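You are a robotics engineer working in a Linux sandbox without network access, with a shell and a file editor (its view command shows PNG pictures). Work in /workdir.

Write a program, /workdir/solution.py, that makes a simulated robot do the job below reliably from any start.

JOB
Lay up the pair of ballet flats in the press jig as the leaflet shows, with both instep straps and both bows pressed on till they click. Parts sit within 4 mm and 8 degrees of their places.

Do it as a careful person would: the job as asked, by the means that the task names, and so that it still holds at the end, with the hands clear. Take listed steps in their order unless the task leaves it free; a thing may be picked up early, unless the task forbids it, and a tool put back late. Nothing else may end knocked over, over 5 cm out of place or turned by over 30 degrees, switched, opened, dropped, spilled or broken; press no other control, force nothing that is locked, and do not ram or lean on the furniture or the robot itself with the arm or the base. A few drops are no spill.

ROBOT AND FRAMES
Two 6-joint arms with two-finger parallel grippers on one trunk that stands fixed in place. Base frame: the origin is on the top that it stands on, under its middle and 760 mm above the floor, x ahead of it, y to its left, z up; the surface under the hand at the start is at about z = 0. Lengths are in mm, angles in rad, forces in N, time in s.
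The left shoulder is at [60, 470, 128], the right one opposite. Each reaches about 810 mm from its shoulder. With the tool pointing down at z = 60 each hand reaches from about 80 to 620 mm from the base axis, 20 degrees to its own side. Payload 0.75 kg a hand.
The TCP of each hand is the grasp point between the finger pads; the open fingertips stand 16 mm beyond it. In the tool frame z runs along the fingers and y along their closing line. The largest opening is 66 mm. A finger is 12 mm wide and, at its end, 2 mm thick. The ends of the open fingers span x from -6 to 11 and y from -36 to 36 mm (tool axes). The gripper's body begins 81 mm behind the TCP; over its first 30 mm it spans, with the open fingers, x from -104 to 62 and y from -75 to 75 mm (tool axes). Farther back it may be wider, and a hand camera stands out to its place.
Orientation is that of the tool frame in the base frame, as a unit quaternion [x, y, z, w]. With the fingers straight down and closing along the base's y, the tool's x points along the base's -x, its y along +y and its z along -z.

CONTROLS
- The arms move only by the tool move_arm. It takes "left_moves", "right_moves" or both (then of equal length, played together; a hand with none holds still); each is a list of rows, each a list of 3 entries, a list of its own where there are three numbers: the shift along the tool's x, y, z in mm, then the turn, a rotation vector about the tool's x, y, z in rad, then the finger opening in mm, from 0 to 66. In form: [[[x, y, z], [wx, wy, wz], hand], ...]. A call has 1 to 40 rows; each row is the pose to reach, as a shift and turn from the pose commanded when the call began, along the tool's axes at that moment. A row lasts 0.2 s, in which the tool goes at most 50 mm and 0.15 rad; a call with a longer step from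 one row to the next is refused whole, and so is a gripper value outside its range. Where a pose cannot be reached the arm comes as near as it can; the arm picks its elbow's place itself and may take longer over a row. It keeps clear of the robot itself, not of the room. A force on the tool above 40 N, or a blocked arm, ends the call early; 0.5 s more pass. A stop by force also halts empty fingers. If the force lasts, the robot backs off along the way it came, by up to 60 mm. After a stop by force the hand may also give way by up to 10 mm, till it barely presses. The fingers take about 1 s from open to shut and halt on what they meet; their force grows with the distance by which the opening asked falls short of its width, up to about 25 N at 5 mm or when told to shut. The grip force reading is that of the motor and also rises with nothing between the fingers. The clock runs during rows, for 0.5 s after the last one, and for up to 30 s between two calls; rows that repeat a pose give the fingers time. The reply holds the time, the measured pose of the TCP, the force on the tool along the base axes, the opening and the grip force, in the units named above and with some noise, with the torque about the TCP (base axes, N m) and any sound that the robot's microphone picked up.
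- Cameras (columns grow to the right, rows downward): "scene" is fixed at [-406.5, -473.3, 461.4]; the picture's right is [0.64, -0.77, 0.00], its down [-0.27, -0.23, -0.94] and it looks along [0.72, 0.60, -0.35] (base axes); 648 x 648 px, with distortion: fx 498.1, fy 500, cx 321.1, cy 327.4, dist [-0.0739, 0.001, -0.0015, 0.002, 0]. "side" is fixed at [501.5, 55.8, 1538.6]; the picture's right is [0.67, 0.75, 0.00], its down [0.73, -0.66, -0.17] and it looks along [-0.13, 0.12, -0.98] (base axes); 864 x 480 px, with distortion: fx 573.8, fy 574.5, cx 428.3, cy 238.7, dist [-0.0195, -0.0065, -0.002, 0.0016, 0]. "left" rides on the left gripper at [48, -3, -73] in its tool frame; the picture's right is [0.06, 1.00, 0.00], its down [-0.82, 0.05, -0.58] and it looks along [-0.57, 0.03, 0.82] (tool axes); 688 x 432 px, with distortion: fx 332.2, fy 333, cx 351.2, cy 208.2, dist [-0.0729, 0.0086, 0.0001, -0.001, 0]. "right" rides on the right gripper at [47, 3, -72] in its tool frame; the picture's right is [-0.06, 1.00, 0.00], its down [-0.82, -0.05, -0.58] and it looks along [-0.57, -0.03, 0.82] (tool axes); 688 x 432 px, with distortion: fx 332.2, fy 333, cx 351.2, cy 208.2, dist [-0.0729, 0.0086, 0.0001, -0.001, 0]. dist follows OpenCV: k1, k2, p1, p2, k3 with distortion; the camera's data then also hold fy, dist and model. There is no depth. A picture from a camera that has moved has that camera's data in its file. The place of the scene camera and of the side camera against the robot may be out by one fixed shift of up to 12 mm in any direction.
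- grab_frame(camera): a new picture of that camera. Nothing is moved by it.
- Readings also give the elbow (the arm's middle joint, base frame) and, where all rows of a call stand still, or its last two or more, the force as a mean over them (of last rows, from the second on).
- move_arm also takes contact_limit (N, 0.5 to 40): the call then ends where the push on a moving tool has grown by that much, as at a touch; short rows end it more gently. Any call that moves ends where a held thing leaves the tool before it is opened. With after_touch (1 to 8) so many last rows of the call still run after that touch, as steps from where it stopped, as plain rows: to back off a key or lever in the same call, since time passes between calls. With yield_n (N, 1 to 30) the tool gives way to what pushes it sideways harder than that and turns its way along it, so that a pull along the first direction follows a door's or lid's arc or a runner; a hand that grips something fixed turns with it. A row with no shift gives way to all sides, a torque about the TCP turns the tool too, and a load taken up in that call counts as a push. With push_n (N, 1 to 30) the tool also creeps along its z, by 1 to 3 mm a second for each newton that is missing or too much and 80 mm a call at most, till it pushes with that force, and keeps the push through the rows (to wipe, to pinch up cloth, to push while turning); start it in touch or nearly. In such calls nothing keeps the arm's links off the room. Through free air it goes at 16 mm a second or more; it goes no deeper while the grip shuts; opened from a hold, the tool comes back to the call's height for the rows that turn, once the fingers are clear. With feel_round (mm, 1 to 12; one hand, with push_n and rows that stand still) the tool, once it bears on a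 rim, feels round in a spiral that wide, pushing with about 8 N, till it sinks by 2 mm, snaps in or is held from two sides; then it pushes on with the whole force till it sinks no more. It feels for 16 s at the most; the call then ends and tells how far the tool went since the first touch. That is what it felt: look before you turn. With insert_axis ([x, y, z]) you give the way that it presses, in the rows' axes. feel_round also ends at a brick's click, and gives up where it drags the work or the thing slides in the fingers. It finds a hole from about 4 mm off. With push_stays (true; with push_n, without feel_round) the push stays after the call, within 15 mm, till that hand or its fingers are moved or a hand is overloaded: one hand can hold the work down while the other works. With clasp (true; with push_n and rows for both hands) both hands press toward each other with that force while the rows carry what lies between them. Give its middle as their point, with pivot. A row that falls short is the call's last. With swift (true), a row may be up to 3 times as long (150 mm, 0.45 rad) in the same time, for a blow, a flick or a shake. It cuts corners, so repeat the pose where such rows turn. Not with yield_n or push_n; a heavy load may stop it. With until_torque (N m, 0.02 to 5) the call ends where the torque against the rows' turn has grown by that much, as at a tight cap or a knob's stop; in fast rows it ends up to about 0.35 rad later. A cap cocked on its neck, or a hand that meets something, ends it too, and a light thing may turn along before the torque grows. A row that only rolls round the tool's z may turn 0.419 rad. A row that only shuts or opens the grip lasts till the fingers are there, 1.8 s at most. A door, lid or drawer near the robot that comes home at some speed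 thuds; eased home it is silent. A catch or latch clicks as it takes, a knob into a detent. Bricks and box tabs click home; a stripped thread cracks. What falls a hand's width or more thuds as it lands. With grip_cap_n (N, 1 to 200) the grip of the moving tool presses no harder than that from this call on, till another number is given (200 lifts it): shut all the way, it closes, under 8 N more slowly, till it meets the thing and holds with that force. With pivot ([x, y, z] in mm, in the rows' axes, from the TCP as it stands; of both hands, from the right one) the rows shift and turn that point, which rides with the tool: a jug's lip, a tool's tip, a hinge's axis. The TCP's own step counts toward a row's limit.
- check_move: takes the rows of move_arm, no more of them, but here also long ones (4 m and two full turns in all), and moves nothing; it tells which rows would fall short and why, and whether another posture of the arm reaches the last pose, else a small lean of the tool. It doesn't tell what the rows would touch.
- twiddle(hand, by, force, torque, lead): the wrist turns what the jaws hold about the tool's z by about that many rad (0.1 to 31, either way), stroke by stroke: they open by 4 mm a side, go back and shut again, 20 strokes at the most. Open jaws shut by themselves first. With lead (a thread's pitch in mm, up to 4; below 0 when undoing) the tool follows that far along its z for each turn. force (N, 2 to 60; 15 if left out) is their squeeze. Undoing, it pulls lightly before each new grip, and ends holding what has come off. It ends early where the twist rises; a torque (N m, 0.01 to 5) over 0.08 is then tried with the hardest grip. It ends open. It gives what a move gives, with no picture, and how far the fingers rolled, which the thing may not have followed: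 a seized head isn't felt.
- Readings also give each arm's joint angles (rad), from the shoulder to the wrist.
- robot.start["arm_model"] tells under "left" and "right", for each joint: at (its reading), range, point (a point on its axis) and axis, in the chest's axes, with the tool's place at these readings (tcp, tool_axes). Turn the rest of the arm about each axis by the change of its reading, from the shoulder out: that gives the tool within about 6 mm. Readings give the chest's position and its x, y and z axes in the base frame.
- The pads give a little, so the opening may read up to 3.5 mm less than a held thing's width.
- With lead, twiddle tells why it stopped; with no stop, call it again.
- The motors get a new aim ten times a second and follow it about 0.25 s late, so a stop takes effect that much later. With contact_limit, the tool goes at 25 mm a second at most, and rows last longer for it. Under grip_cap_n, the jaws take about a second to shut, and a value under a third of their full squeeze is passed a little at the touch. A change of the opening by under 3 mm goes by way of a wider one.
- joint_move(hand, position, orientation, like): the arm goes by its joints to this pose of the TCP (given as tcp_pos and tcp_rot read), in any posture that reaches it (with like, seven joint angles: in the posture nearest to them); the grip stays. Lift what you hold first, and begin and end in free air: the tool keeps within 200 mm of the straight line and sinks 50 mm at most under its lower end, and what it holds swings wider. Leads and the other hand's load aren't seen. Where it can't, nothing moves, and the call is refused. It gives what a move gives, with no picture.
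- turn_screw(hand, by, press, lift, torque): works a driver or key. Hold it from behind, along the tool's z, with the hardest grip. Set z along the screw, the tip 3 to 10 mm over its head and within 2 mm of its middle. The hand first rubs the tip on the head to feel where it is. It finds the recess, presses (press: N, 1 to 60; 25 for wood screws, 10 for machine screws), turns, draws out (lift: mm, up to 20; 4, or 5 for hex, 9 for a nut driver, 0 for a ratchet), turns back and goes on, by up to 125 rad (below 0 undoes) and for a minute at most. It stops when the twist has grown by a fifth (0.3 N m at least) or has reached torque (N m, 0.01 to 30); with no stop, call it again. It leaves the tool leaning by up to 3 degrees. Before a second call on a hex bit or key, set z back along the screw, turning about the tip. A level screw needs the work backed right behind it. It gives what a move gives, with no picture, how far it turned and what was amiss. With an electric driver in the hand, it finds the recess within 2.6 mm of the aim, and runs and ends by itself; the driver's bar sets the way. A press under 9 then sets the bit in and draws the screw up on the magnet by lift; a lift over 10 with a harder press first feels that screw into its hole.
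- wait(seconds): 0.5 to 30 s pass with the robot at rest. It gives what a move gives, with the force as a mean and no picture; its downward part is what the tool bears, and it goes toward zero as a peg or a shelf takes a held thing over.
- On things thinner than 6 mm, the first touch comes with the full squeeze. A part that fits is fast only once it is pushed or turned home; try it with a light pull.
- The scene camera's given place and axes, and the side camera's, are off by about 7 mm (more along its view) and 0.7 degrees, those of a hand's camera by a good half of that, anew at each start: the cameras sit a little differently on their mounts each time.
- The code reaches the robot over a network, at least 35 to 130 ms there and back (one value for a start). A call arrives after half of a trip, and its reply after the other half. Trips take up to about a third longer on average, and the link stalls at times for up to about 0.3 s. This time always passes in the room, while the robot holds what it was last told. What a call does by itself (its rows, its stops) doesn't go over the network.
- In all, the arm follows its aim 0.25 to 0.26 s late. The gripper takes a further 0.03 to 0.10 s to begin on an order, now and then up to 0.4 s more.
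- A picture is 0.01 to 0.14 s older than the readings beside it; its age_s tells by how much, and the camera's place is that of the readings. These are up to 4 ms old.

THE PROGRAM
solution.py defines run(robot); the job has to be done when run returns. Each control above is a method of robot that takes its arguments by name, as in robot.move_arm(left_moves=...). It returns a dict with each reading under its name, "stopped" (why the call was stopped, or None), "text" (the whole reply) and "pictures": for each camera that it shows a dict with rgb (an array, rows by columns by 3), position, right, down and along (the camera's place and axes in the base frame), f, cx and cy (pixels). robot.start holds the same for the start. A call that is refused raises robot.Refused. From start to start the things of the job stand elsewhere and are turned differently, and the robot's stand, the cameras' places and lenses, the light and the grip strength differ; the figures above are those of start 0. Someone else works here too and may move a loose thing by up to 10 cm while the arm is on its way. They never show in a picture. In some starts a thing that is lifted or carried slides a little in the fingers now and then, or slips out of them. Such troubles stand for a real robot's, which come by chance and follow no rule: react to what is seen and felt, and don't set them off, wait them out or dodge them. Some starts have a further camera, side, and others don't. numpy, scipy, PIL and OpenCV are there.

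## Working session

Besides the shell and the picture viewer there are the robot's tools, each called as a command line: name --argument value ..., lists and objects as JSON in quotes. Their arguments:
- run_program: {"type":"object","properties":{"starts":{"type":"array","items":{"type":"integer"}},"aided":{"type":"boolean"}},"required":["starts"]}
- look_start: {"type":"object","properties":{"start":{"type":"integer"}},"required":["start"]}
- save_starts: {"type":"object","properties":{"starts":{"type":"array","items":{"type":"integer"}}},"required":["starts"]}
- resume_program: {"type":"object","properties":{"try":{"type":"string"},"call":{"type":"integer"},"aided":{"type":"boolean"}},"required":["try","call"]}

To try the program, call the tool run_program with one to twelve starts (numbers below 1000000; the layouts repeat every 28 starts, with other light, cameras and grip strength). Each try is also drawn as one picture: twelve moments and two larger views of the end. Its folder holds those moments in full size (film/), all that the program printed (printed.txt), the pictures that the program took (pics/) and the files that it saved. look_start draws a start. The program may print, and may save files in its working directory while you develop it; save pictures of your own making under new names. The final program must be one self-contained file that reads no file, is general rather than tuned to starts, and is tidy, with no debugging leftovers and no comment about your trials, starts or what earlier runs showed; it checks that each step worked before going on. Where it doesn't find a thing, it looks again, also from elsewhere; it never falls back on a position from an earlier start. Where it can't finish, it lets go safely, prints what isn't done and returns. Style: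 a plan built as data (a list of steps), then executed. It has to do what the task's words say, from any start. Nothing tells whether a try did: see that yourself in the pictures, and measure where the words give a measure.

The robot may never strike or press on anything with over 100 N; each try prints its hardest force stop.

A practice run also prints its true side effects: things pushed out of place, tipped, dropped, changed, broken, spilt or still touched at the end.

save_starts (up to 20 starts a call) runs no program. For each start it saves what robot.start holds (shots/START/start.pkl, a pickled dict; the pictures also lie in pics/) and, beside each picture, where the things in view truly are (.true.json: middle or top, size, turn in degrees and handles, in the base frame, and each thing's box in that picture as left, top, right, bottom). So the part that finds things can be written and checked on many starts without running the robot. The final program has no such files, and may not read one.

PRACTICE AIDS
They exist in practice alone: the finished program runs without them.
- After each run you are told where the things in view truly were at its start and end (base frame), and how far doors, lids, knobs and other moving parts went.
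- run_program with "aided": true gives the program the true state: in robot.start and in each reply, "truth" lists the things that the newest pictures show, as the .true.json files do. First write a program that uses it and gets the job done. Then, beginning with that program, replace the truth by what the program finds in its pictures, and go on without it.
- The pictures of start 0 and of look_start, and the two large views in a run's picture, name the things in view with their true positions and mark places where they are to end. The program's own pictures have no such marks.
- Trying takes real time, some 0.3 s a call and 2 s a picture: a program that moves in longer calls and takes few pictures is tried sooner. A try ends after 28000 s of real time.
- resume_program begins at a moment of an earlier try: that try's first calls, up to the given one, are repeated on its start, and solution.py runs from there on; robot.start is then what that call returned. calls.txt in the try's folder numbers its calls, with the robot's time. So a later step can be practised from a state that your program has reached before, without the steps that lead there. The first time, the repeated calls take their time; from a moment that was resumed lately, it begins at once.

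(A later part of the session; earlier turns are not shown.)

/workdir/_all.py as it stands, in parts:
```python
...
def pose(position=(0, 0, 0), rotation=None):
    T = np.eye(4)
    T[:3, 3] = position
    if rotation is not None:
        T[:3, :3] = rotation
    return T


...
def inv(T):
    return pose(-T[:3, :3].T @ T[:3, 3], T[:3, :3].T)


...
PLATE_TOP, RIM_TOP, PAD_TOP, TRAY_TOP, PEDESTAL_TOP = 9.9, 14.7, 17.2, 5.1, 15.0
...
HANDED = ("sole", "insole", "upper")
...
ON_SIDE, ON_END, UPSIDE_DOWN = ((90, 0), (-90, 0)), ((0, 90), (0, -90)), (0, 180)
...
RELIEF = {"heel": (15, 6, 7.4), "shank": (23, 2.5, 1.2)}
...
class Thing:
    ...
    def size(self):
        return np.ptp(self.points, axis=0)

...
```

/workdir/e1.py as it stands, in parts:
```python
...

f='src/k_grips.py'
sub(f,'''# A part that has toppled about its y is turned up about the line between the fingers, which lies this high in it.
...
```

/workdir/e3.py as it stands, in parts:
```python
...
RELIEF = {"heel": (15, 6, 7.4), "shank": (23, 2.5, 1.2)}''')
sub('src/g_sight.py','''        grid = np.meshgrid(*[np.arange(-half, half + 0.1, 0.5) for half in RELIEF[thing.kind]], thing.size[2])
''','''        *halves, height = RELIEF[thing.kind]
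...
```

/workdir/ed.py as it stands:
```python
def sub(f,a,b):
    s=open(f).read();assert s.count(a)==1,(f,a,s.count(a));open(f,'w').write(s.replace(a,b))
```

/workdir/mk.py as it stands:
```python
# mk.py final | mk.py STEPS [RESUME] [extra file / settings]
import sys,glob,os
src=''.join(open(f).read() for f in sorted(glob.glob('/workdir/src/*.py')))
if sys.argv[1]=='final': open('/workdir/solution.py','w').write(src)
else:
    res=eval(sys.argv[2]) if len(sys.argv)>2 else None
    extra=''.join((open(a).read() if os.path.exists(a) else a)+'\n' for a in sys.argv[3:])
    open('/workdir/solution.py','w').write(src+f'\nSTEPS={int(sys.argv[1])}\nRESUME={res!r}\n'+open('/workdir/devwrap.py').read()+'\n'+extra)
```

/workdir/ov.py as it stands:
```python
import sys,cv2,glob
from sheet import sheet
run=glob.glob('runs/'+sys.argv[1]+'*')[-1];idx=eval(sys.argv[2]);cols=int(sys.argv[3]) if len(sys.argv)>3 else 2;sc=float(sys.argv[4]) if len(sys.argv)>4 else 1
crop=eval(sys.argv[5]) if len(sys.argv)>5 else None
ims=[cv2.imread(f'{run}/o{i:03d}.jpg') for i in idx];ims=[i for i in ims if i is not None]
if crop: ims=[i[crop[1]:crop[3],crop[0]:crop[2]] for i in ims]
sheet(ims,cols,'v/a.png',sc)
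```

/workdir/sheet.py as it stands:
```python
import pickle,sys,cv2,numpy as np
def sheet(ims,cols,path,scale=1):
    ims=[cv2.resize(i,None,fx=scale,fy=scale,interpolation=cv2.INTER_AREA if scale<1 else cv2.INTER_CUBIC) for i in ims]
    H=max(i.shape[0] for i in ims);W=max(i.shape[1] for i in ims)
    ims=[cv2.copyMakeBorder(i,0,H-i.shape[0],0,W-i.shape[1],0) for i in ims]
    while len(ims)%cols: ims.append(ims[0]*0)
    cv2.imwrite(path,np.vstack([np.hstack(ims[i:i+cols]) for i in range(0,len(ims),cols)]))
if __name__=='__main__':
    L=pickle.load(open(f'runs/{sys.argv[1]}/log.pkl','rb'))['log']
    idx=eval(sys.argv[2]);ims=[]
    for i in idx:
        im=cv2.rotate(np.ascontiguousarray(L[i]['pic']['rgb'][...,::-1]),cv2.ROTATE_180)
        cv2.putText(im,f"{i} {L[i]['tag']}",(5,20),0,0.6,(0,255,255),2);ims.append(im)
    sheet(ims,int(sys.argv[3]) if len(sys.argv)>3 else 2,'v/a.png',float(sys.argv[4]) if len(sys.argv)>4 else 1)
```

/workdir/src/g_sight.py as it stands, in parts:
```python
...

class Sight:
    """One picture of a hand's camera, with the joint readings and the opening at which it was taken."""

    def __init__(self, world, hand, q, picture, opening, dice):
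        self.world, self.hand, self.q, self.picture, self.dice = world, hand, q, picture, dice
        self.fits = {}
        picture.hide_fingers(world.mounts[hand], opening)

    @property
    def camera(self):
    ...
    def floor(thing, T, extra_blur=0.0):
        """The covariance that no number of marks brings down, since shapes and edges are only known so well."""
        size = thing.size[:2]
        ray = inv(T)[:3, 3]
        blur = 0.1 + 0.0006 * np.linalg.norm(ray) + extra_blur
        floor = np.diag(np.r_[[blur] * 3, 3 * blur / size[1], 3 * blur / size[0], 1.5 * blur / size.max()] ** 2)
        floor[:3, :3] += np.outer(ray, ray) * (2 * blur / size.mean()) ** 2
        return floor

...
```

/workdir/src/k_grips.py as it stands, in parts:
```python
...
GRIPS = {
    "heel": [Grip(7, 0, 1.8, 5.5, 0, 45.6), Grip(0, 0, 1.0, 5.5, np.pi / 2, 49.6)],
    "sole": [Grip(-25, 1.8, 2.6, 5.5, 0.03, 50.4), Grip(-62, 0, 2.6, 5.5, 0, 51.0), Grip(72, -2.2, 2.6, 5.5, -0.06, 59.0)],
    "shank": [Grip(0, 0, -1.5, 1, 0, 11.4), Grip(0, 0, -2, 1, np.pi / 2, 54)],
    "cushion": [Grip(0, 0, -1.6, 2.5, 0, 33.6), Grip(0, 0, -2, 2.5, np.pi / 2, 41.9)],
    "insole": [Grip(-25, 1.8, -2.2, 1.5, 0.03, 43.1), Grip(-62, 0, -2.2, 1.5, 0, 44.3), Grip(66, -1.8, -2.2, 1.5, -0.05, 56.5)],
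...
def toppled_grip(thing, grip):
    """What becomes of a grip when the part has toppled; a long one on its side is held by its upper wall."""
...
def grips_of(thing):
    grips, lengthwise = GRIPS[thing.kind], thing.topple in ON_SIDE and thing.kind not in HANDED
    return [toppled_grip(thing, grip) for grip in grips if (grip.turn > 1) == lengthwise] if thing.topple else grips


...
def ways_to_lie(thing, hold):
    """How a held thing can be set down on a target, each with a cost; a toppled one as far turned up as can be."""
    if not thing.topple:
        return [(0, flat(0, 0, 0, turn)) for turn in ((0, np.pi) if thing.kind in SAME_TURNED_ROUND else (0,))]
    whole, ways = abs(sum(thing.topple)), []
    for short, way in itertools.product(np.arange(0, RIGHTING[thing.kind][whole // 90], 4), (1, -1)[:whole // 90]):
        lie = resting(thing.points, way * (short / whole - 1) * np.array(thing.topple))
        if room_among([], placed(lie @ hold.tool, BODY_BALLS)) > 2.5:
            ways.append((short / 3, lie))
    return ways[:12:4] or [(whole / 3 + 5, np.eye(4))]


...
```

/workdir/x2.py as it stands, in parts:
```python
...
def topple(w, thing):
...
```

```bash
cd /workdir && sed -n 140,330p src/h_finding.py; cat src/i_room.py
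```

```text
    if sum(weights) > (60 if thing.kind in LARGE_KINDS else 14):
        thing.quality, thing.weakest = np.average(scores, 0, weights)


def tried_out(sights, thing, doubt):
    """A thing as it would be fitted in these sights, with the quality of that, while the world stays as it is."""
    with sights[0].world.supposing():
        take_in_all(sights, thing, doubt)
    return thing


def best_sights(sights, first, thing):
    others = (sight for sight in sights if sight is not first and sight.share_shown(thing) > 0.45)
    return [first] + sorted(others, key=lambda sight: -sight.size_shown(thing))[:2]


def best_variant(sights, kind, T, doubt, sides=(1, -1), topple=()):
    """Of the ways in which a thing of this kind could lie at T, the one that fits best."""
    variants = [Thing(kind, side, T @ flat(0, 0, 0, np.radians(turn)), topple)
                for side in (sides if kind in HANDED else (1,)) for turn in LOOKS[kind].turns]
    return max((tried_out(sights, thing, doubt) for thing in variants), key=lambda thing: thing.quality)


def level_doubt(kind):
    return spread(8, 0.4, 0.004, 0.08) if kind in LARGE_KINDS else spread(4, 0.4, 0.004, 0.22)


def discover(sights, kind, within=on_work_area):
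    """Adds the things of this kind that the sights show and the world does not know yet; returns them."""
    places = sorted((entry + (sight,) for sight in sights for entry in colour_places(sight, kind, within)),
                    key=lambda entry: -entry[0])
    tried, new, apart = [], [], 45 if kind in LARGE_KINDS else 22
    for _, T, sight in places[:14]:
        known = [thing.pose for thing in sight.things if thing.kind == kind and not thing.holder]
        if any(gap(T, other) < apart for other in known) or sum(gap(T, other) < 15 for other in tried) > 2:
            continue
        tried.append(T)
        chosen = best_sights(sights, sight, Thing(kind, 1, T))
        thing = best_variant(chosen, kind, T, level_doubt(kind))
        if thing.quality > LOOKS[kind].quality:
            thing.pose = flat(*thing.pose[:2, 3], T[2, 3], heading(thing.pose))
            take_in_all(chosen, thing, level_doubt(kind))
            new.append(thing)
            if kind in ("jig", "leaflet"):
                break
    return new


def must_lie_level(part, things):
    """Whether a part is thin and has nothing near it to lean on."""
    points = carry(part.pose, part.points)
    return part.size[2] < 6 and all(thing_distance(other, points).min() > 6 for other in things if other.kind != "leaflet")


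def credibility(stray, things):
    """A stray's quality, less what speaks against it: a side with no edge, nothing to rest on, or too steep a lean."""
    points = carry(stray.pose, stray.points * [0.9, 0.9, 1])
    points = np.vstack([points, (points + stray.middle) / 2])
    clearance = (points[:, 2] - ground(things, points)).min()
    part = stray.on_nearest_face()
    steep = lean(part.pose) > (0.42 if must_lie_level(part, things) else 0.95)
    return min(stray.quality, stray.weakest + 0.15) - np.clip(0.03 * abs(clearance) - 0.1, 0, 0.2) - 0.35 * steep


def strays(sights, kind, side, within):
    """Ways in which a part may lie that has fallen or been moved, toppled or on other things; the likeliest first."""
    found, doubt = [], np.maximum(level_doubt(kind), spread(0, 7, 0.14 if kind in LARGE_KINDS else 0.2, 0))
    most = 3 if kind in LARGE_KINDS else 6
    for topple in ((), *SOUGHT.get(kind, ())):
        for sight in sights:
            for _, T in sorted(colour_places(sight, kind, within, True, topple), key=lambda entry: -entry[0])[:most]:
                stray = best_variant(best_sights(sights, sight, Thing(kind, 1, T)), kind, T, doubt, (side,), topple)
                stray.quality = credibility(stray, sight.things)
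                if all(np.linalg.norm(stray.middle - other.middle) > 9 for other in sight.world.all_of(kind)):
                    found.append(stray)
    return sorted(found, key=lambda thing: -thing.quality + 0.04 * (kind in HANDED and thing.topple == UPSIDE_DOWN))


def adopt(sights, stray):
    """Adds a stray part to the world; as lying level on what is under it, if that fits about as well."""
    world, sights = sights[0].world, sorted(sights, key=lambda sight: -sight.size_shown(stray))
    part = stray.on_nearest_face()
    height = np.percentile(ground(world.things, carry(part.pose, part.points)), 97)
    level = Thing(part.kind, part.side, flat(*part.pose[:2, 3], height, heading(part.pose)), part.topple)
    doubt = np.maximum(level_doubt(part.kind), spread(0, 1.5, 0.06, 0))
    as_level = credibility(tried_out(sights, level, level_doubt(part.kind)), world.things)
    if as_level > stray.quality - 0.04 or must_lie_level(part, world.things):
        part.pose, doubt = flat(*level.pose[:2, 3], height, heading(level.pose)), level_doubt(part.kind)
    part.handled = part.strayed = True
    take_in_all(sights, part, doubt)
    if not part.quality:
        world.forget(part)


def turn_over(sight, thing):
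    """Takes a part as lying upside down on its pins or its rib, within the same outline."""
    turned = Thing(thing.kind, thing.side, thing.pose @ flat(0, 0, RELIEF[thing.kind][2] - thing.size[2], np.pi), UPSIDE_DOWN)
    turned.quality = sight.fits[thing].quality
    sight.world.lose(thing, thing.pose[:3, 3])
    adopt([sight], turned)


def find_tray(sights, insole):
    """The tray lies under the insole, with the small parts on the shoe's outer side."""
    x, y = INSOLE_ON_TRAY
    tray = Thing("tray", 1, insole.pose @ flat(-x, -y * insole.side, -PEDESTAL_TOP, np.pi * (insole.side < 0)))
    chosen = sorted(sights, key=lambda sight: -sight.size_shown(tray))[:3]
    take_in_all(chosen, tray, spread(3, 0.4, 0.004, 0.02))
    if tray.quality < LOOKS["tray"].quality:
        sights[0].world.forget(tray)


def over(things, margin=0.0):
    """A test of whether points lie, in plan, within the bounds of any of these things."""
    def test(points):
        hits = np.zeros(len(points), bool)
        for thing in things:
            local = carry(inv(thing.pose), ring(points[:, :2], 0))[:, :2]
            hits |= ((local > thing.points[:, :2].min(0) - margin) & (local < thing.points[:, :2].max(0) + margin)).all(1)
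        return hits
    return test


def survey_alone(sights):
    """Works out one arm's errors from the large parts, then finds these anew with the errors known."""
    world, hand = sights[0].world, sights[0].hand

    def near(points):
        return on_work_area(points) & (np.linalg.norm(points[:, :2] - shoulder(hand)[:2], axis=1) < 760)

    for sight in sights:
        sight.follow_all()
        for kind in ("insole", "upper", "sole"):
            for thing in discover([sight], kind, near):
                thing.finder = hand
    world.start_anew(hand)
    for kind in ("insole", "upper", "sole", "jig"):
        for thing in discover(sights, kind, near):
            thing.finder = hand


def join_surveys(world):
    """Makes one thing of each that both arms have found, which ties the arms' frames together."""
    left, right = ([thing for thing in world.things if thing.finder == hand] for hand in HANDS)
    pairs = [(a, b) for a in left for b in right if (a.kind, a.side) == (b.kind, b.side) and gap(a.pose, b.pose) < 100]
    for pair in sorted(pairs, key=lambda pair: LOOKS[pair[0].kind].quality - min(thing.quality for thing in pair)):
        worse, better = sorted(pair, key=lambda thing: thing.quality)
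        if worse in world.things and better in world.things:
            world.tie(worse, better, np.eye(4), spread(1, 1, 0.01, 0.01))
            world.forget(worse)
    for thing in sorted(world.things, key=lambda thing: thing.quality):
        thing.finder = None
        if any(other is not thing and other.kind == thing.kind and gap(other.pose, thing.pose) < 35 for other in world.things):
            world.forget(thing)


def agreement(sights):
    """From 0 to 1: how well the large parts, as they are known, fit in all of these sights."""
    fits = [sight.fit(thing) for sight in sights for thing in sight.things if thing.kind in HANDED and sight.share_shown(thing) > 0.4]
    return sum(fit.quality * fit.count for fit in fits) / (sum(fit.count for fit in fits) + 50)


def take_stock(sights):
    world = sights[0].world
    for hand in HANDS:
        survey_alone([sight for sight in sights if sight.hand == hand])
    join_surveys(world)
    discover(sights, "insole")
    for insole in world.all_of("insole"):
        find_tray(sights, insole)
    trays = world.all_of("tray")
    for sole in world.all_of("sole"):
        if over(trays)(sole.pose[None, :3, 3]):
            world.forget(sole)
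    for kind in ("upper", "sole", "leaflet"):
        discover(sights, kind)
    for sight in sights:
        sight.follow_all()
    for kind in ("heel", "strap", "bow", "cushion", "gel", "shank"):
        discover(sights, kind, over(trays) if LOOKS[kind].height else on_work_area)


# ---------------------------------------------------------------- room to move

# Balls (x, y, z, radius) that enclose the gripper's body, and the finger on its +y side when shut.
BODY_BALLS = np.array([(0, 50, -102, 32), (0, -50, -102, 32), (0, 0, -105, 38), (44, 0, -88, 24), (-80, 0, -118, 34),
                       (-42, 0, -122, 34), (0, 0, -150, 42), (0, 0, -200, 45)], float)
FINGER_BALLS = np.array([(3, 0.5, 13, 3), (2, 1.5, 4, 6), (0, 4, -10, 10), (0, 8, -28, 15), (0, 12, -56, 24)], float)
TRUNK = (((0, 0, 0), (0, 0, 70), 56), ((0, 0, 70), (-60, 0, 700), 36))
BASE_DRUMS, BASE_BOX = ((112, 88), (60, 170)), np.array([(-200, -75, 0), (-60, 75, 85)])
EASEL_DEPTH, EASEL_HEIGHT = 175.0, 266.0
# From so far to either side of the jig on, the bench is other people's, and things may stand this high on it.
NEIGHBOURS = ((735, 70), (880, 270))


def box_distance(points, low, high):
    beyond = np.maximum(low - points, points - high)
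    return np.linalg.norm(np.maximum(beyond, 0), axis=1) + np.minimum(beyond.max(1), 0)


def rod_distance(points, start, end, radius):
    start, along = np.asarray(start, float), np.subtract(end, start)
    share = np.clip((points - start) @ along / (along @ along), 0, 1)
    return np.linalg.norm(points - start - share[:, None] * along, axis=1) - radius


def drum_distance(points, radius, height):
    return box_distance(np.c_[np.linalg.norm(points[:, :2], axis=1), points[:, 2]], -1e3, np.array([radius, height]))


def thing_distance(thing, points):
    local = carry(inv(thing.pose), points)
    if thing.kind == "leaflet":
        before = local @ [-np.cos(LEAFLET_LEAN), 0, np.sin(LEAFLET_LEAN)]
        return np.maximum(before, box_distance(local, np.array([0, -212, 0]), np.array([EASEL_DEPTH, 212, EASEL_HEIGHT])))
    return box_distance(local, thing.points.min(0), thing.points.max(0))


def ground(things, points):
    """The height of what lies under each of these points."""
    view = inv(pose([*points[:, :2].mean(0), 2000], TOOL_DOWN))
    pieces = [piece for thing in things if thing.kind != "leaflet" for piece in pieces_of(thing.meshes, view @ thing.pose)]
    rays = carry(view, points)
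    return np.maximum(2000 - cast_rays(pieces, rays / rays[:, 2:])[0], 0)


def placed(T, balls):
    return np.c_[carry(T, balls[:, :3]), balls[:, 3]]


def finger_balls(opening):
    one = FINGER_BALLS + [0, opening / 2, 0, 0]
    return np.vstack([one, one * [1, -1, 1, 1]])


def load_balls(thing, T):
    """A thing's bounds as a grid of balls without size, for its pose T."""
    low, high = thing.points.min(0), thing.points.max(0)
    grid = np.meshgrid(*[np.linspace(a, b, 2 + int((b - a) / 45)) for a, b in zip(low, high)], 0)
    return placed(T, np.stack(grid, -1).reshape(-1, 4))


def link_balls(hand, q):
    _, (_, _, elbow, wrist, _, _), _ = linkage(hand, q)
    return ring(np.linspace(elbow, wrist, 4, endpoint=False), 42)


def room_among(things, balls):
    """The least distance between balls and things, or the bench."""
    distances = [balls[:, 2]] + [thing_distance(thing, balls[:, :3]) for thing in things]
    return (np.min(distances, axis=0) - balls[:, 3]).min()


def base_distance(hand, points):
    """How far points are from the space round an arm's base out of which the robot keeps its hands."""
    local = points - shoulder(hand) * [1, 1, 0]
    return np.min([drum_distance(local, *drum) for drum in BASE_DRUMS] + [box_distance(local, *BASE_BOX)], axis=0)


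def cell_distance(world, points):
    """How far points are from the trunk, the easel and the neighbours' parts of the bench."""
    distances = [rod_distance(points, *rod) for rod in TRUNK] + [thing_distance(easel, points) for easel in world.all_of("leaflet")]
    for jig in world.all_of("jig"):
        across = np.c_[-np.abs(carry(inv(jig.pose), points)[:, 1]), points[:, 2]]
        distances += [box_distance(across, -1e4, np.array([-edge, height])) for edge, height in NEIGHBOURS]
    return np.min(distances, axis=0)


def room_for_arm(world, hand, q, extra):
    """The room that the cell leaves an arm at these joint readings, with further balls given in its tool's frame."""
    balls = np.vstack([BODY_BALLS, extra])
    true = np.vstack([placed(world.tool(hand, q), balls), link_balls(hand, q + world.errors[hand][:6])])
    return min((cell_distance(world, true[:, :3]) - true[:, 3]).min(),
               (base_distance(hand, carry(forward(hand, q), balls[:, :3])) - balls[:, 3]).min())


def clash(things, balls):
    """By how much balls, if they come from above, sink into things."""
    near = [thing for thing in things if (thing_distance(thing, balls[:, :3]) < balls[:, 3]).any()]
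    rims = (balls[:, None, :3] + balls[:, None, 3:] * ring(circle(0.85, steps=6), -0.3)).reshape(-1, 3)
    return max((ground(near, rims) - rims[:, 2]).max(), 0) if near else 0.0
```

```bash
cd /workdir && cat ed.py && python3 - <<'EOF'
from ed import sub
sub('src/g_sight.py','''class Sight:
''','''def in_rim(thing):
    """Whether a heel is on the jig, where the dark gap between it and its rim passes for its edge."""
    return thing.kind == "heel" and not thing.holder and thing.pose[2, 3] > PLATE_TOP - 3


class Sight:
''')
sub('src/g_sight.py','''        size = thing.size[:2]
        ray = inv(T)[:3, 3]
        blur = 0.1 + 0.0006 * np.linalg.norm(ray) + extra_blur
''','''        size, ray = thing.size[:2], inv(T)[:3, 3]
        blur = 0.1 + 0.0006 * np.linalg.norm(ray) + 0.3 * in_rim(thing) + extra_blur
''')
sub('src/k_grips.py','''    grips, lengthwise = GRIPS[thing.kind], thing.topple in ON_SIDE and thing.kind not in HANDED
    return [toppled_grip(thing, grip) for grip in grips if (grip.turn > 1) == lengthwise] if thing.topple else grips
''','''    """A part's grips; if it has toppled, those about whose closing line it can be turned up."""
    if not thing.topple:
        return GRIPS[thing.kind]
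    lengthwise = thing.topple in ON_SIDE and thing.kind not in HANDED
    either = thing.topple == UPSIDE_DOWN and thing.kind in RELIEF
    return [toppled_grip(thing, grip) for grip in GRIPS[thing.kind] if either or (grip.turn > 1) == lengthwise]
''')
sub('src/k_grips.py','''    whole, ways = abs(sum(thing.topple)), []
''','''    whole, ways = abs(sum(thing.topple)), []
    turn = np.array(thing.topple[::-1] if whole > 90 and abs(hold.grip.turn) > 1 else thing.topple)
''')
sub('src/k_grips.py','''(short / whole - 1) * np.array(thing.topple))''','''(short / whole - 1) * turn)''')
EOF
for s in 98 97; do echo == $s; awk '/STEP shank/{p=1} p' runs/038_start$s/log.txt | grep "STEP\|sits\|DROP\|^lay\|RELAY\|SEARCH\|hold\|open 0" | cut -c1-170 | head -48; done
```

```text
def sub(f,a,b):
    s=open(f).read();assert s.count(a)==1,(f,a,s.count(a));open(f,'w').write(s.replace(a,b))
== 98
STEP shank 1 call 414 real 496 cpu 78
     hold left cost 0.0 [0.0, 0.0, -1.5, 1.0, 0.0, 11.4, 12.0] lean 0
     c426 open 0 -> 10.4 moved [-0.2  0.5 -0.3] F3
   DROP shank lift [373. 474.  53.]
lay left shank: dropped on purpose
   SEARCH shank 4 views cpu 4: shank+1 top() [370.8 487.2   6.9] yaw 5 lean 0 q0.95 TRUE [378.0, 485.0, 8.0] 185.0 tilt 180
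   RELAY shank+1 top() [370.8 487.2   6.9] yaw 5 lean 0 q0.95
     hold left cost 1.0 [0.0, 0.0, 0.0, 1.0, 1.6, 54.0, 12.0] lean 0
lay left shank: the shank lies upside down
   RELAY shank+1 top(0, 180) [370.3 487.3   6.6] yaw -176 lean 0 q0.94
     hold left cost 65.6 [0.0, 0.0, 9.2, 2.4, 0.0, 11.4, 12.0] lean 42
     c462 open 0 -> 0.0 moved [ 0.5 -9.1  0.3] F10
lay left shank: the fingers shut to 0 mm on the shank
   RELAY shank+1 top(0, 180) [370.5 487.3   6.6] yaw -175 lean 0 q0.94
     hold left cost 71.6 [0.0, 0.0, 9.2, 2.4, 0.0, 11.4, 12.0] lean 42
     c476 open 0 -> 0.0 moved [-1.4 -0.2 -3. ] F3
lay left shank: the fingers shut to 0 mm on the shank
   RELAY shank+1 top(0, 180) [370.  487.4   6.6] yaw -175 lean 0 q0.94
     hold left cost 77.7 [0.0, 0.0, 9.2, 2.4, 0.0, 11.4, 12.0] lean 42
     c492 open 0 -> 0.0 moved [  0.6 -10.2   0.3] F14
lay left shank: the fingers shut to 0 mm on the shank
   SEARCH shank 4 views cpu 5: shank+1 top() [369.6 487.3   7. ] yaw 4 lean 0 q0.95 TRUE [378.0, 484.0, 8.0] 184.0 tilt 180
   RELAY shank+1 top() [369.6 487.3   7. ] yaw 4 lean 0 q0.95
     hold left cost 3.9 [0.0, 0.0, -0.1, 1.0, 1.6, 54.0, 12.0] lean 0
lay left shank: the shank lies upside down
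   RELAY shank+1 top(0, 180) [369.  487.    6.7] yaw -175 lean 0 q0.90
     hold left cost 83.4 [0.0, 0.0, 9.2, 2.4, 0.0, 11.4, 12.0] lean 42
     c523 open 0 -> 0.0 moved [-0.2 -0.2 -3.9] F2
lay left shank: the fingers shut to 0 mm on the shank
   RELAY shank+1 top(0, 180) [368.7 487.3   6.7] yaw -175 lean 0 q0.90
     hold left cost 89.4 [0.0, 0.0, 9.2, 2.4, 0.0, 11.4, 12.0] lean 42
     c539 open 0 -> 0.2 moved [  1.1 -10.3   0.2] F12
lay left shank: the fingers shut to 0 mm on the shank
   RELAY shank+1 top(0, 180) [366.5 486.3   6.6] yaw -176 lean 2 q0.90
     hold left cost 96.9 [0.0, 0.0, 9.5, 2.4, 0.0, 11.4, 12.0] lean 44
     c553 open 0 -> 0.0 moved [-0.  -7.9 -0. ] F10
lay left shank: the fingers shut to 0 mm on the shank
   SEARCH shank 151 views cpu 153: shank+1 top() [361.  481.3   6.9] yaw 5 lean 0 q0.93 TRUE [379.0, 483.0, 8.0] 184.0 tilt 180
   RELAY shank+1 top() [361.  481.3   6.9] yaw 5 lean 0 q0.93
     hold left cost 7.4 [0.0, 0.0, -0.5, 1.0, 1.6, 54.0, 12.0] lean 36
lay left shank: the shank lies upside down
   RELAY shank+1 top(0, 180) [360.6 482.9   5.1] yaw -175 lean 0 q0.98
     hold left cost 109.3 [0.0, 0.0, 10.8, 2.4, 0.0, 11.4, 12.0] lean 42
     c1094 open 0 -> 0.2 moved [  0.3 -10.1   0.7] F14
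lay left shank: the fingers shut to 0 mm on the shank
   RELAY shank+1 top(0, 180) [360.6 482.9   5.2] yaw -175 lean 3 q0.98
     hold left cost 116.1 [0.0, 0.0, 10.6, 2.4, 0.0, 11.4, 12.0] lean 45
     c1108 open 0 -> 0.0 moved [-0.3 -0.4 -2.8] F4
== 97
STEP shank 1 call 306 real 396 cpu 57
     hold left cost 0.0 [0.0, 0.0, -1.5, 1.0, 0.0, 11.4, 12.0] lean 0
     c318 open 0 -> 10.4 moved [-0.2  0.2 -0.1] F4
   DROP shank way [375. 296.  81.]
lay left shank: dropped on purpose
   SEARCH shank 4 views cpu 4: shank+1 top() [378.4 296.6   1.5] yaw 179 lean 0 q0.91 TRUE [376.0, 303.0, 2.0] 0.0 tilt 0
     hold left cost 0.7 [0.0, 0.0, 0.2, 1.0, 0.0, 11.4, 12.0] lean 0
     c352 open 0 -> 10.2 moved [ 0.4  4.  -0.1] F9
   sits shank True 2 0.9 0.4 TRUE [299.0, 151.0, 23.0] 181.0 tilt 0
STEP shank -1 call 378 real 450 cpu 63
     hold right cost 0.7 [0.0, 0.0, -1.5, 1.0, 0.0, 11.4, 12.0] lean 0
     c390 open 0 -> 10.4 moved [ 0.3 -0.3 -0.4] F6
   DROP shank way [307.   1. 108.]
lay right shank: dropped on purpose
   SEARCH shank 4 views cpu 4: shank+1 top() [305.9   1.1  11.2] yaw 179 lean 11 q0.90 TRUE [305.0, 7.0, 12.0] 0.0 tilt 0
   RELAY shank+1 top() [305.9   1.1  11.2] yaw 179 lean 11 q0.90
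     hold left cost 2.8 [0.0, 0.0, 0.6, 1.0, 1.6, 54.0, 12.0] lean 5
lay right shank: the fingers do not get down round the shank
   RELAY shank+1 top() [305.9   1.1  11.2] yaw 180 lean 10 q0.90
     hold right cost 5.5 [0.0, 0.0, 0.8, 1.0, 1.6, 54.0, 12.0] lean 2
lay right shank: the fingers do not get down round the shank
   RELAY shank+1 top() [305.8  -0.1  10.7] yaw -178 lean 11 q0.90
     hold right cost 8.5 [0.0, 0.0, 0.3, 1.0, 1.6, 54.0, 12.0] lean 5
lay right shank: the shank lies upside down
   RELAY shank+1 top(0, 180) [306.9 -11.1  12.9] yaw 1 lean 10 q0.68
     hold left cost 31.7 [0.0, 0.0, 0.6, 2.4, 0.0, 11.4, 12.0] lean 37
lay right shank: the left hand touches something
   RELAY shank+1 top(0, 180) [306.9 -11.4  12.6] yaw 1 lean 10 q0.68
     hold left cost 31.4 [0.0, 0.0, 0.8, 2.4, 0.0, 11.4, 12.0] lean 43
lay right shank: the fingers do not get down round the shank
   RELAY shank+1 top(0, 180) [306.6  -8.5  12.8] yaw 1 lean 10 q0.68
     hold right cost 35.0 [0.0, 0.0, 0.7, 2.4, 0.0, 11.4, 12.0] lean 39
lay right shank: the shank is not where it was
   SEARCH shank 157 views cpu 163: shank+1 top() [ 667.7 -126.2    1.5] yaw -0 lean 0 q0.65 TRUE [305.0, 5.0, 12.0] 1.0 tilt 0
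STEP check:sole 1 call 1036 real 1192 cpu 248
   sits sole True 2 0.9 0.4 TRUE [319.0, 151.0, 25.0] 0.0 tilt 0
STEP check:sole -1 call 1042 real 1197 cpu 249
   sits sole False 5 0.8 -0.1 TRUE [309.0, 20.0, 25.0] 26.0 tilt 0
STEP sole -1 call 1057 real 1211 cpu 250
   SEARCH sole 4 views cpu 11: sole-1 top() [309.5  16.   24.6] yaw 25 lean 0 q0.91 TRUE [309.0, 20.0, 25.0] 26.0 tilt 0
   RELAY sole-1 top() [309.5  16.   24.6] yaw 25 lean 0 q0.91
     hold right cost 3.0 [-25.0, 1.8, 2.6, 5.5, 0.0, 50.4, 12.0] lean 0
     c1081 open 0 -> 50.3 moved [ 0.2 -0.5 -1.5] F2
STEP check:heel -1 call 1100 real 1264 cpu 264
   sits heel False 5 2.5 5.2 TRUE [248.0, 48.0, 17.0] 0.0 tilt 0
STEP heel -1 call 1116 real 1280 cpu 266
   sits heel False 5 3.6 7.5 TRUE [248.0, 48.0, 17.0] 0.0 tilt 0
     hold left cost 0.2 [7.0, 0.0, 1.8, 5.5, 0.0, 45.6, 12.0] lean 3
```

```bash
cd /workdir && awk '/STEP shank -1/{p=1} p' runs/038_start97/log.txt | sed -n 22,62p | cut -c1-200
```

```text
   pic85 c413 look_closely<looks_round sole:0.82/167/3/3 jig:0.74/176/3/3 upper:0.81/164/1/1 sole:0.81/66/0/0
   SEARCH shank 4 views cpu 4: shank+1 top() [305.9   1.1  11.2] yaw 179 lean 11 q0.90 TRUE [305.0, 7.0, 12.0] 0.0 tilt 0
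   RELAY shank+1 top() [305.9   1.1  11.2] yaw 179 lean 11 q0.90
     hold left cost 2.8 [0.0, 0.0, 0.6, 1.0, 1.6, 54.0, 12.0] lean 5
   pic86 c416 make_out<reach_for jig:0.68/154/0/0 sole:0.85/116/2/2 sole:0.84/114/1/1 shank:0.98/24/1/1 strap:0.85/62/0/0 shank:0.95/80/4/4
     c419 approach off [ 2.4 -1.8  3.4] yaw -5.2 trim [ 0 -2 -3 -2 -5 -2] F7
   pic87 c420 make_out<reach_for jig:0.62/188/2/2 sole:0.81/149/2/2 sole:0.38/130/0/0 shank:0.00/0/0/0 strap:0.80/82/0/0 shank:0.79/145/4/4
     c421 open 66 -> 66.1 moved [-0.1  0.  -0.1] F6
     c424 approach off [ 4.1 -1.1  2. ] yaw -0.3 trim [-4 -2 -8 -4 -8 -6] F8
     c427 approach off [ 1.  -0.5  2.8] yaw 3.7 trim [ -5  -5 -10  -4  -8  -5] F9
     c428 l lower  tip [306.7  -3.3  23.6] off [ 0.7 -3.6 14. ] dq [  2 -23  -7   0   3   8] F21 w66.1
     c429 l lower  tip [306.5  -3.5  23.3] off [ 0.5 -3.8 12.7] dq [  3 -21  -7  -2   1   7] F19 w66.1
     c430 open 72 -> 66.1 moved [-0.2 -0.1 -0.2] F18
lay right shank: the fingers do not get down round the shank
     c432 l rise   tip [304.   -4.9  58.1] off [-2.6 -1.3 -0. ] dq [5 0 0 0 0 0] F-6 w66.1
   RELAY shank+1 top() [305.9   1.1  11.2] yaw 180 lean 10 q0.90
     hold right cost 5.5 [0.0, 0.0, 0.8, 1.0, 1.6, 54.0, 12.0] lean 2
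   pic88 c436 make_out<reach_for jig:0.63/151/1/1 sole:0.88/135/1/1 sole:0.17/126/3/3 shank:0.96/36/1/1 strap:0.85/76/1/1 shank:0.93/54/1/1
     c439 approach off [ 3.1 -1.9  0.8] yaw -13.5 trim [-4 -2  3 -2 -3  5] F6
   pic89 c440 make_out<reach_for jig:0.54/188/1/1 sole:0.75/127/1/1 sole:0.16/143/0/0 shank:0.97/31/0/0 shank:0.88/124/1/2
     c441 open 66 -> 65.9 moved [-0.  -0.1 -0.2] F5
     c444 approach off [-0.2  0.3  1.7] yaw -4.8 trim [-4 -5  4 -2 -4  9] F6
     c445 r lower  tip [306.4   0.2  23.2] off [ 0.5  0.5 14.6] dq [  0 -23  -8  -2  18  16] F21 w64.9
     c446 r lower  tip [306.3   0.2  23. ] off [ 0.4  0.5 13.1] dq [  1 -23  -3  -3  11  19] F18 w65.3
     c447 open 71 -> 65.3 moved [ 0.   0.  -0.2] F17
lay right shank: the fingers do not get down round the shank
     c449 r rise   tip [304.    1.1  57.8] off [-2.1  0.9  0. ] dq [ 3  0  0  4  0 -2] F-5 w66.2
   RELAY shank+1 top() [305.8  -0.1  10.7] yaw -178 lean 11 q0.90
     hold right cost 8.5 [0.0, 0.0, 0.3, 1.0, 1.6, 54.0, 12.0] lean 5
   LOST shank [307. -11.  13.]
lay right shank: the shank lies upside down
   pic90 c452 make_out<reach_for sole:0.19/228/1/1 jig:0.58/75/1/1 upper:0.85/309/1/1 shank:0.68/104/10/17
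     c454 r rise   tip [304.4  23.7 110.4] off [-0.2  0.1  0.1] dq [-1  2 -3  3  3 -7] F-4 w66.2
   RELAY shank+1 top(0, 180) [306.9 -11.1  12.9] yaw 1 lean 10 q0.68
     hold left cost 31.7 [0.0, 0.0, 0.6, 2.4, 0.0, 11.4, 12.0] lean 37
   pic91 c458 make_out<reach_for jig:0.72/136/3/3 sole:0.12/151/1/1 upper:0.84/296/3/3 sole:0.79/59/0/0 shank:0.87/44/1/1 shank:0.51/99/2/2
lay right shank: the left hand touches something
     c463 l rise   tip [306.5   4.2  68.5] off [ 0.2  0.7 -1.3] dq [ 2  6 -9 -8  9  1] F-2 w65.9
   RELAY shank+1 top(0, 180) [306.9 -11.4  12.6] yaw 1 lean 10 q0.68
     hold left cost 31.4 [0.0, 0.0, 0.8, 2.4, 0.0, 11.4, 12.0] lean 43
   pic92 c468 make_out<reach_for sole:0.22/167/2/2 jig:0.58/109/2/2 upper:0.82/217/1/1 sole:0.90/73/0/0 insole:0.86/55/0/0 shank:0.53/102/3/22
```

```bash
cd /workdir && python3 ov.py 038_start97 "[82,83,84,85,86,87,88,89,90]" 3 0.9
```

```text
(no output)
```

View /workdir/v/a.png

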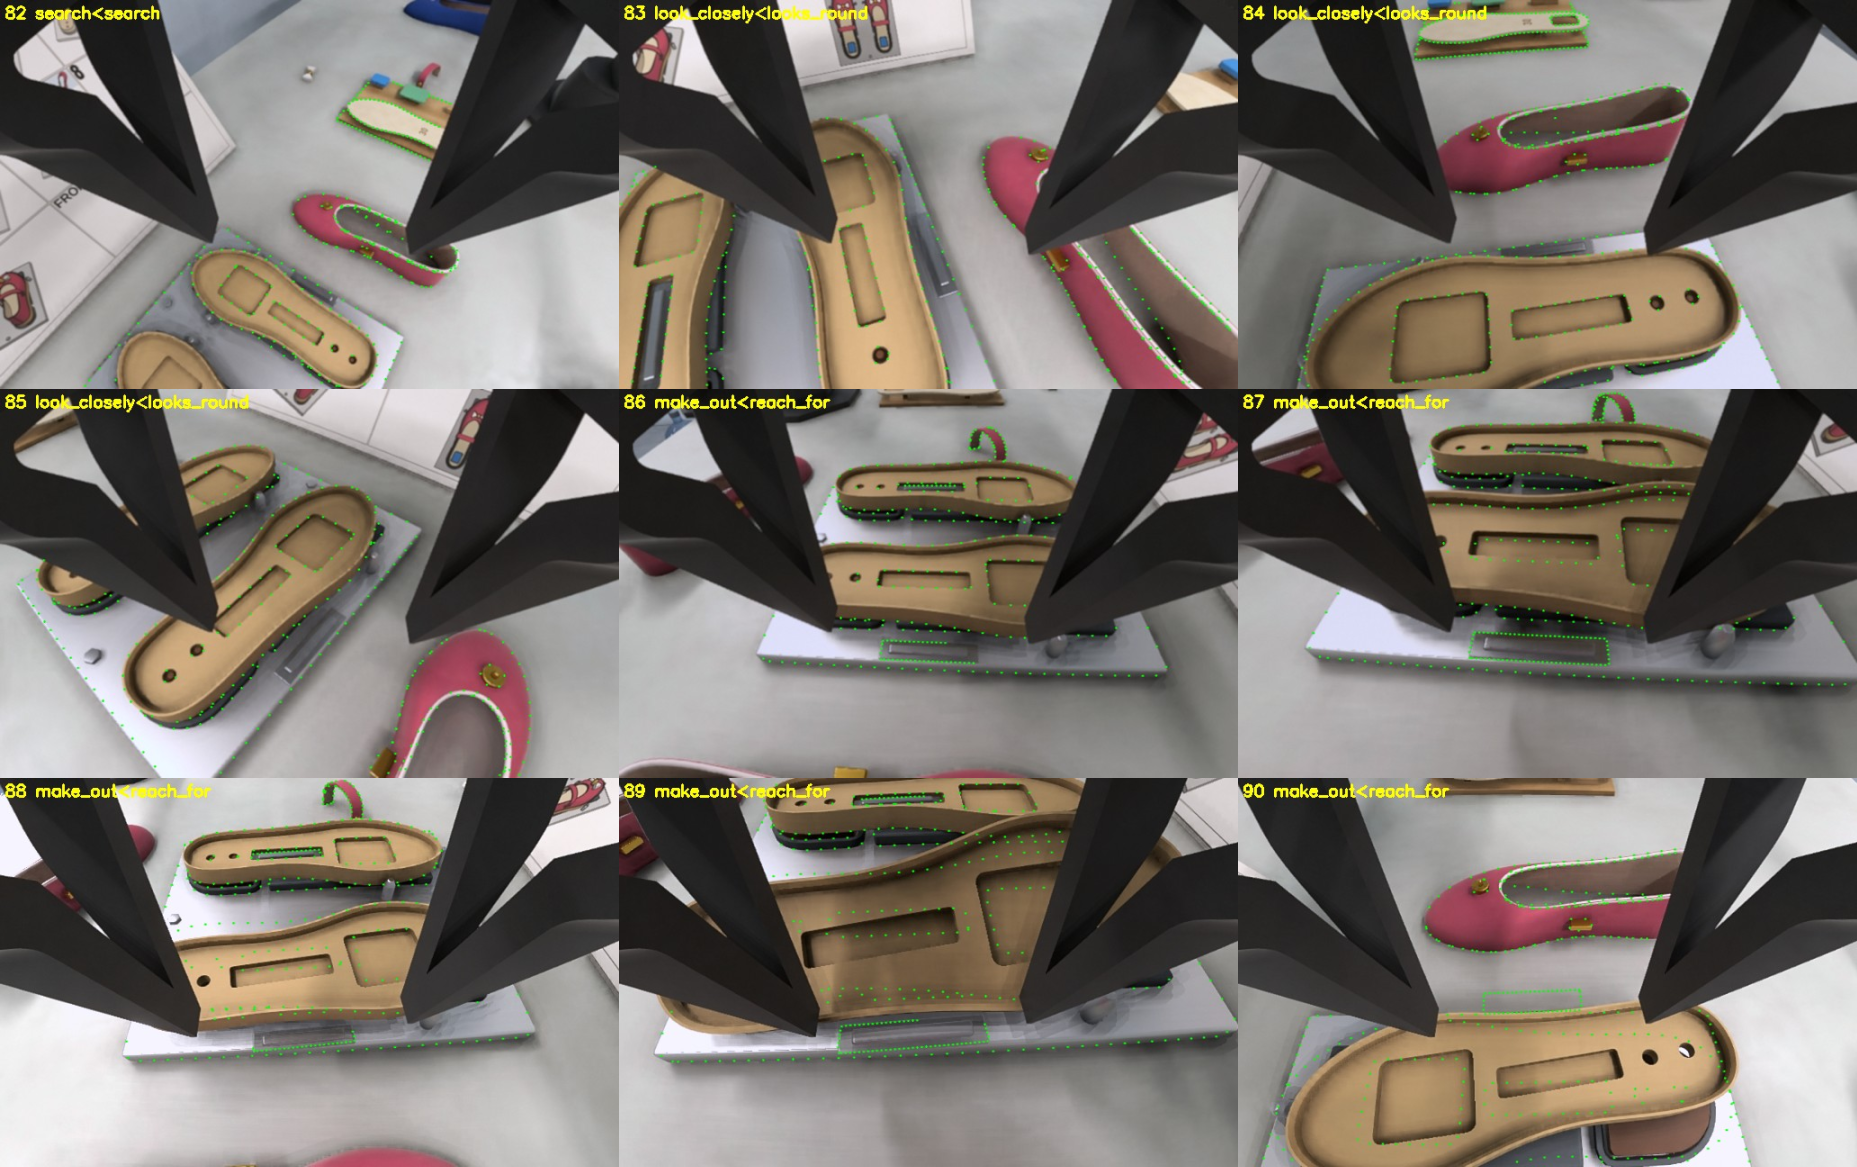

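```bash
cd /workdir && grep -n -A3 "DROP shank" runs/038_start98/log.txt | head -8 | cut -c1-150; python3 mk.py 18 "('038_start98',('shank',1),(373,474,53),1)"; sed -n 426,434p runs/038_start98/calls.txt | cut -c1-150
```

```text
224:   DROP shank lift [373. 474.  53.]
225-lay left shank: dropped on purpose
226-   LOST shank [375. 473.  69.]
227-     c434 l rise   tip [372.3 473.5  88. ] off [ 0.4  0.4 -0.3] dq [ 0  4 -4 -3  4  2] F-6 w0.3
426 481.5 s joint_move
427 482.4 s joint_move
428 483.2 s joint_move
429 484.2 s move_arm
430 485.1 s move_arm
431 486.7 s wait
432 487.5 s joint_move
433 488.4 s joint_move
434 489.9 s move_arm
```

resume_program --try "038_start98" --call 431 --aided true

```text
start 98: the program ran to its end; ended at 549 s after 61 calls; force stops 0; side effects: none; picture: runs/039_start98/film.png
truly, at the start (base frame, mm): low heel middle [104.0, 313.0, 7.0], turned 72.0 degrees; left cup sole middle [297.0, 266.0, 7.0], turned -87.0 degrees; steel shank middle [379.0, 471.0, 17.0], turned -93.0 degrees; forefoot cushion middle [306.0, 474.0, 17.0], turned -93.0 degrees; left insole middle [311.0, 394.0, 17.0], turned -93.0 degrees; gel heel pad middle [244.0, 477.0, 18.0], turned -93.0 degrees; left pink upper middle [222.0, 155.0, 22.0], turned 100.0 degrees; low heel middle [100.0, 16.0, 7.0], turned 0.0 degrees; right cup sole middle [337.0, -277.0, 7.0], turned -86.0 degrees; steel shank middle [229.0, -452.0, 17.0], turned -97.0 degrees; forefoot cushion middle [301.0, -461.0, 17.0], turned -97.0 degrees; right insole middle [294.0, -380.0, 17.0], turned -97.0 degrees; gel heel pad middle [363.0, -469.0, 18.0], turned -97.0 degrees; right pink upper middle [319.0, -170.0, 22.0], turned -83.0 degrees; instep strap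 middle [561.0, 382.0, 15.0], turned 145.0 degrees; white bow middle [475.0, 357.0, 5.0], turned -106.0 degrees
truly, at the end (base frame, mm): low heel middle [248.0, 52.0, 17.0], turned -90.0 degrees; left cup sole middle [319.0, 52.0, 25.0], turned -90.0 degrees; steel shank middle [299.0, 52.0, 23.0], turned -90.0 degrees; forefoot cushion middle [306.0, 474.0, 17.0], turned -93.0 degrees; left insole middle [311.0, 394.0, 17.0], turned -93.0 degrees; gel heel pad middle [244.0, 477.0, 18.0], turned -93.0 degrees; left pink upper middle [222.0, 155.0, 22.0], turned 100.0 degrees; low heel middle [299.0, -14.0, 23.0], turned 10.0 degrees; right cup sole middle [319.0, -50.0, 37.0], turned -89.0 degrees; steel shank middle [229.0, -452.0, 17.0], turned -97.0 degrees; forefoot cushion middle [301.0, -461.0, 17.0], turned -97.0 degrees; right insole middle [294.0, -380.0, 17.0], turned -97.0 degrees; gel heel pad middle [363.0, -469.0, 18.0], turned -97.0 degrees; right pink upper middle [319.0, -170.0, 22.0], turned -83.0 degrees; instep strap middle [561.0, 382.0, 15.0], turned 145.0 degrees; white bow middle [475.0, 357.0, 5.0], turned -106.0 degrees
```

```bash
cd /workdir && grep "STEP\|sits\|DROP\|^lay\|RELAY\|SEARCH\|TRUE" runs/038_start98/log.txt | cut -c1-170 | head -32; echo; grep -v "approach" runs/039_start98/log.txt | cut -c1-170
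```

```text
STEP survey: 0 call 0 real 0 cpu 1
STEP locate:jig 0 call 69 real 203 cpu 38
STEP locate:leaflet 0 call 69 real 203 cpu 38
STEP heel 1 call 69 real 203 cpu 38
   sits heel True 2 1.2 1.7 TRUE [248.0, 52.0, 17.0] 0.0 tilt 0
   TRUE heel [248.0, 52.0, 17.0] yaw -90.0 tilt 0 [10.0, 24.0] est [241.3  53.3  11. ] 0.0 1.3
STEP heel -1 call 116 real 241 cpu 39
   RELAY heel+1 top() [92.6 15.9  7.1] yaw 90 lean 0 q0.94
   DROP heel way [325.  20.  91.]
lay right heel: dropped on purpose
   SEARCH heel 4 views cpu 17: heel+1 top() [291.1  76.7  29.5] yaw 49 lean 19 q0.88 TRUE [300.0, 74.0, 25.0] 230.0 tilt 159
lay right heel: the heel lies upside down
   RELAY heel+1 top(0, 180) [292.8  75.4  23.4] yaw -131 lean 21 q0.94
lay right heel: the fingers do not get down round the heel
   RELAY heel+1 top(0, 180) [293.3  75.5  23.9] yaw -131 lean 21 q0.94
   SEARCH heel 4 views cpu 8: heel+1 top() [  42.3 -239.5    7.1] yaw -0 lean 0 q0.93 TRUE [48.0, -240.0, 7.0] 0.0 tilt 0
STEP check:heel 1 call 274 real 390 cpu 73
   sits heel True 2 1.5 2.8 TRUE [248.0, 52.0, 17.0] 0.0 tilt 0
STEP heel -1 call 281 real 400 cpu 73
   sits heel True 2 0.6 0.8 TRUE [249.0, -52.0, 17.0] 0.0 tilt 0
   TRUE heel [249.0, -52.0, 17.0] yaw -90.0 tilt 0 [10.0, 24.0] est [243.  -50.8  10. ] -0.0 1.3
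STEP sole 1 call 314 real 424 cpu 74
   sits sole True 2 0.5 0.3 TRUE [319.0, 52.0, 25.0] 0.0 tilt 0
   TRUE sole [319.0, 52.0, 25.0] yaw -90.0 tilt 0 [18.0, 32.0] est [312.3  53.4  17.9] 0.3 0.3
STEP sole -1 call 366 real 462 cpu 76
   sits sole True 2 0.3 0.2 TRUE [319.0, -52.0, 25.0] 0.0 tilt 0
   TRUE sole [319.0, -52.0, 25.0] yaw -90.0 tilt 0 [18.0, 32.0] est [312.8 -50.3  17.9] 0.1 0.0
STEP shank 1 call 414 real 496 cpu 78
   DROP shank lift [373. 474.  53.]
lay left shank: dropped on purpose
   SEARCH shank 4 views cpu 4: shank+1 top() [370.8 487.2   6.9] yaw 5 lean 0 q0.95 TRUE [378.0, 485.0, 8.0] 185.0 tilt 180
   RELAY shank+1 top() [370.8 487.2   6.9] yaw 5 lean 0 q0.95

   LOST shank [373. 474.  53.]
     c416 l rise   tip [372.3 473.6  88.7] off [0.3 0.4 0.5] dq [ 0  3 -5 -2  6 -2] F-5 w0.0
     c417 open 66 -> 65.5 moved [0.2 0.8 2.1] F-3
     c419 r rise   tip [ 253.7 -470.   318.6] off [-0.7  0.2 -0.6] dq [ 2  1  2 -1  4  0] F-5 w66.0
STEP shank 1 call 419 real 230 cpu 1
     strays 1 shank+1 top() [372.  472.9  18.7] yaw 175 lean 7 q0.97; shank+1 top(35, 0) [370.3 472.8  23. ] yaw -5 lean 15 q0.87; shank+1 top(0, 35) [369.7 473.3  16.9] 
   pic78 c423 search<search tray:0.92/102/3/3 insole:0.99/90/1/1 strap:0.94/53/0/0 cushion:0.99/55/0/0 bow:0.72/30/0/0
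   pic79 c426 look_closely<looks_round tray:0.93/88/2/2 insole:0.99/36/0/0 cushion:0.88/115/4/4 bow:0.83/138/1/1
   pic80 c429 look_closely<looks_round tray:0.98/73/1/1 insole:0.91/118/1/1 cushion:0.95/79/2/2 strap:0.94/64/1/1 bow:0.79/64/0/0
     strays 3 shank+1 top(0, 35) [374.1 472.3  15.7] yaw -4 lean 32 q0.96; shank+1 top() [371.7 473.2  15.6] yaw 175 lean 3 q0.96; shank+1 top(35, 0) [371.8 473.   14.9] 
   pic81 c432 look_closely<looks_round tray:0.98/85/1/1 insole:0.97/112/1/1 cushion:0.61/60/1/1 gel:0.96/27/0/0
   SEARCH shank 4 views cpu 3: shank+1 top() [371.9 473.1  16.2] yaw -5 lean 0 q0.96 TRUE [380.0, 471.0, 17.0] -5.0 tilt 0
     hold left cost 0.0 [0.0, 0.0, -1.5, 1.0, 0.0, 11.4, 12.0] lean 0
   pic82 c435 make_out<reach_for tray:0.95/59/1/1 insole:0.94/40/4/4 cushion:0.94/53/0/0 strap:0.98/74/0/0 shank:0.92/102/2/2
   pic83 c439 make_out<reach_for tray:0.92/49/1/1 strap:0.99/100/1/1 shank:0.88/152/1/1
     c440 open 23 -> 23.1 moved [ 0.4 -0.8 -0.6] F2
     c441 l lower  tip [373.  472.4  15.2] off [ 0.9 -0.7  1.1] dq [ 2 -3 -1  0 -2 -3] F3 w23.1
     c442 l lower  tip [372.5 472.3  13.5] off [ 0.4 -0.8  0.5] dq [ 1 -3  2  3 -4 -5] F3 w23.1
     c443 open 0 -> 10.5 moved [-0.4  0.1 -1.7] F1
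     c445 l rise   tip [372.  472.3  52.3] off [-0.1 -0.3  0.4] dq [ 2 -2  1 -2 -1  5] F-5 w10.5
   pic84 c448 look_with_load<bring_near jig:0.76/78/1/1 sole:0.95/66/2/2 sole:0.31/102/1/1 upper:0.73/329/4/4 shank*:0.97/110/2/2
   pic85 c452 look_with_load<line_up jig:0.63/60/3/3 sole:0.92/84/3/3 shank*:0.89/110/2/2
     c462 l lower  tip [294.2  53.5  25.9] off [-0.1 -0.2  0.4] dq [ 1  1 -4 -2  5  3] F3 w10.5
   pic86 c464 look_with_load<put sole:0.94/100/2/2 jig:0.58/61/1/1 shank*:0.94/109/2/2
     c465 open 22 -> 20.7 moved [ 0.1  0.4 -0.8] F7
     c467 l rise   tip [294.9  54.2  59.9] off [0.9 0.1 0.4] dq [-1  3 -7 -1  7 -2] F-5 w21.1
     c468 open 66 -> 65.7 moved [-0.8 -0.6  1.3] F-3
   pic87 c471 look_closely<looks_round jig:0.80/142/1/1 sole:0.93/164/2/2 sole:0.27/106/1/1 upper:0.72/204/3/3 shank:0.85/65/0/2
   pic88 c474 look_closely<looks_round jig:0.70/174/1/1 sole:0.94/165/1/1 sole:0.29/112/3/3 upper:0.81/204/1/1 shank:0.94/62/1/12
   sits shank True 2 1.4 1.2 TRUE [299.0, 52.0, 23.0] 0.0 tilt 0
   TRUE shank [299.0, 52.0, 23.0] yaw -90.0 tilt 0 [21.0, 25.0] est [292.8  53.6  22.1] -0.6 0.7
STEP withdraw: 0 call 474 real 265 cpu 5
END call 475 real 266 cpu 5
```

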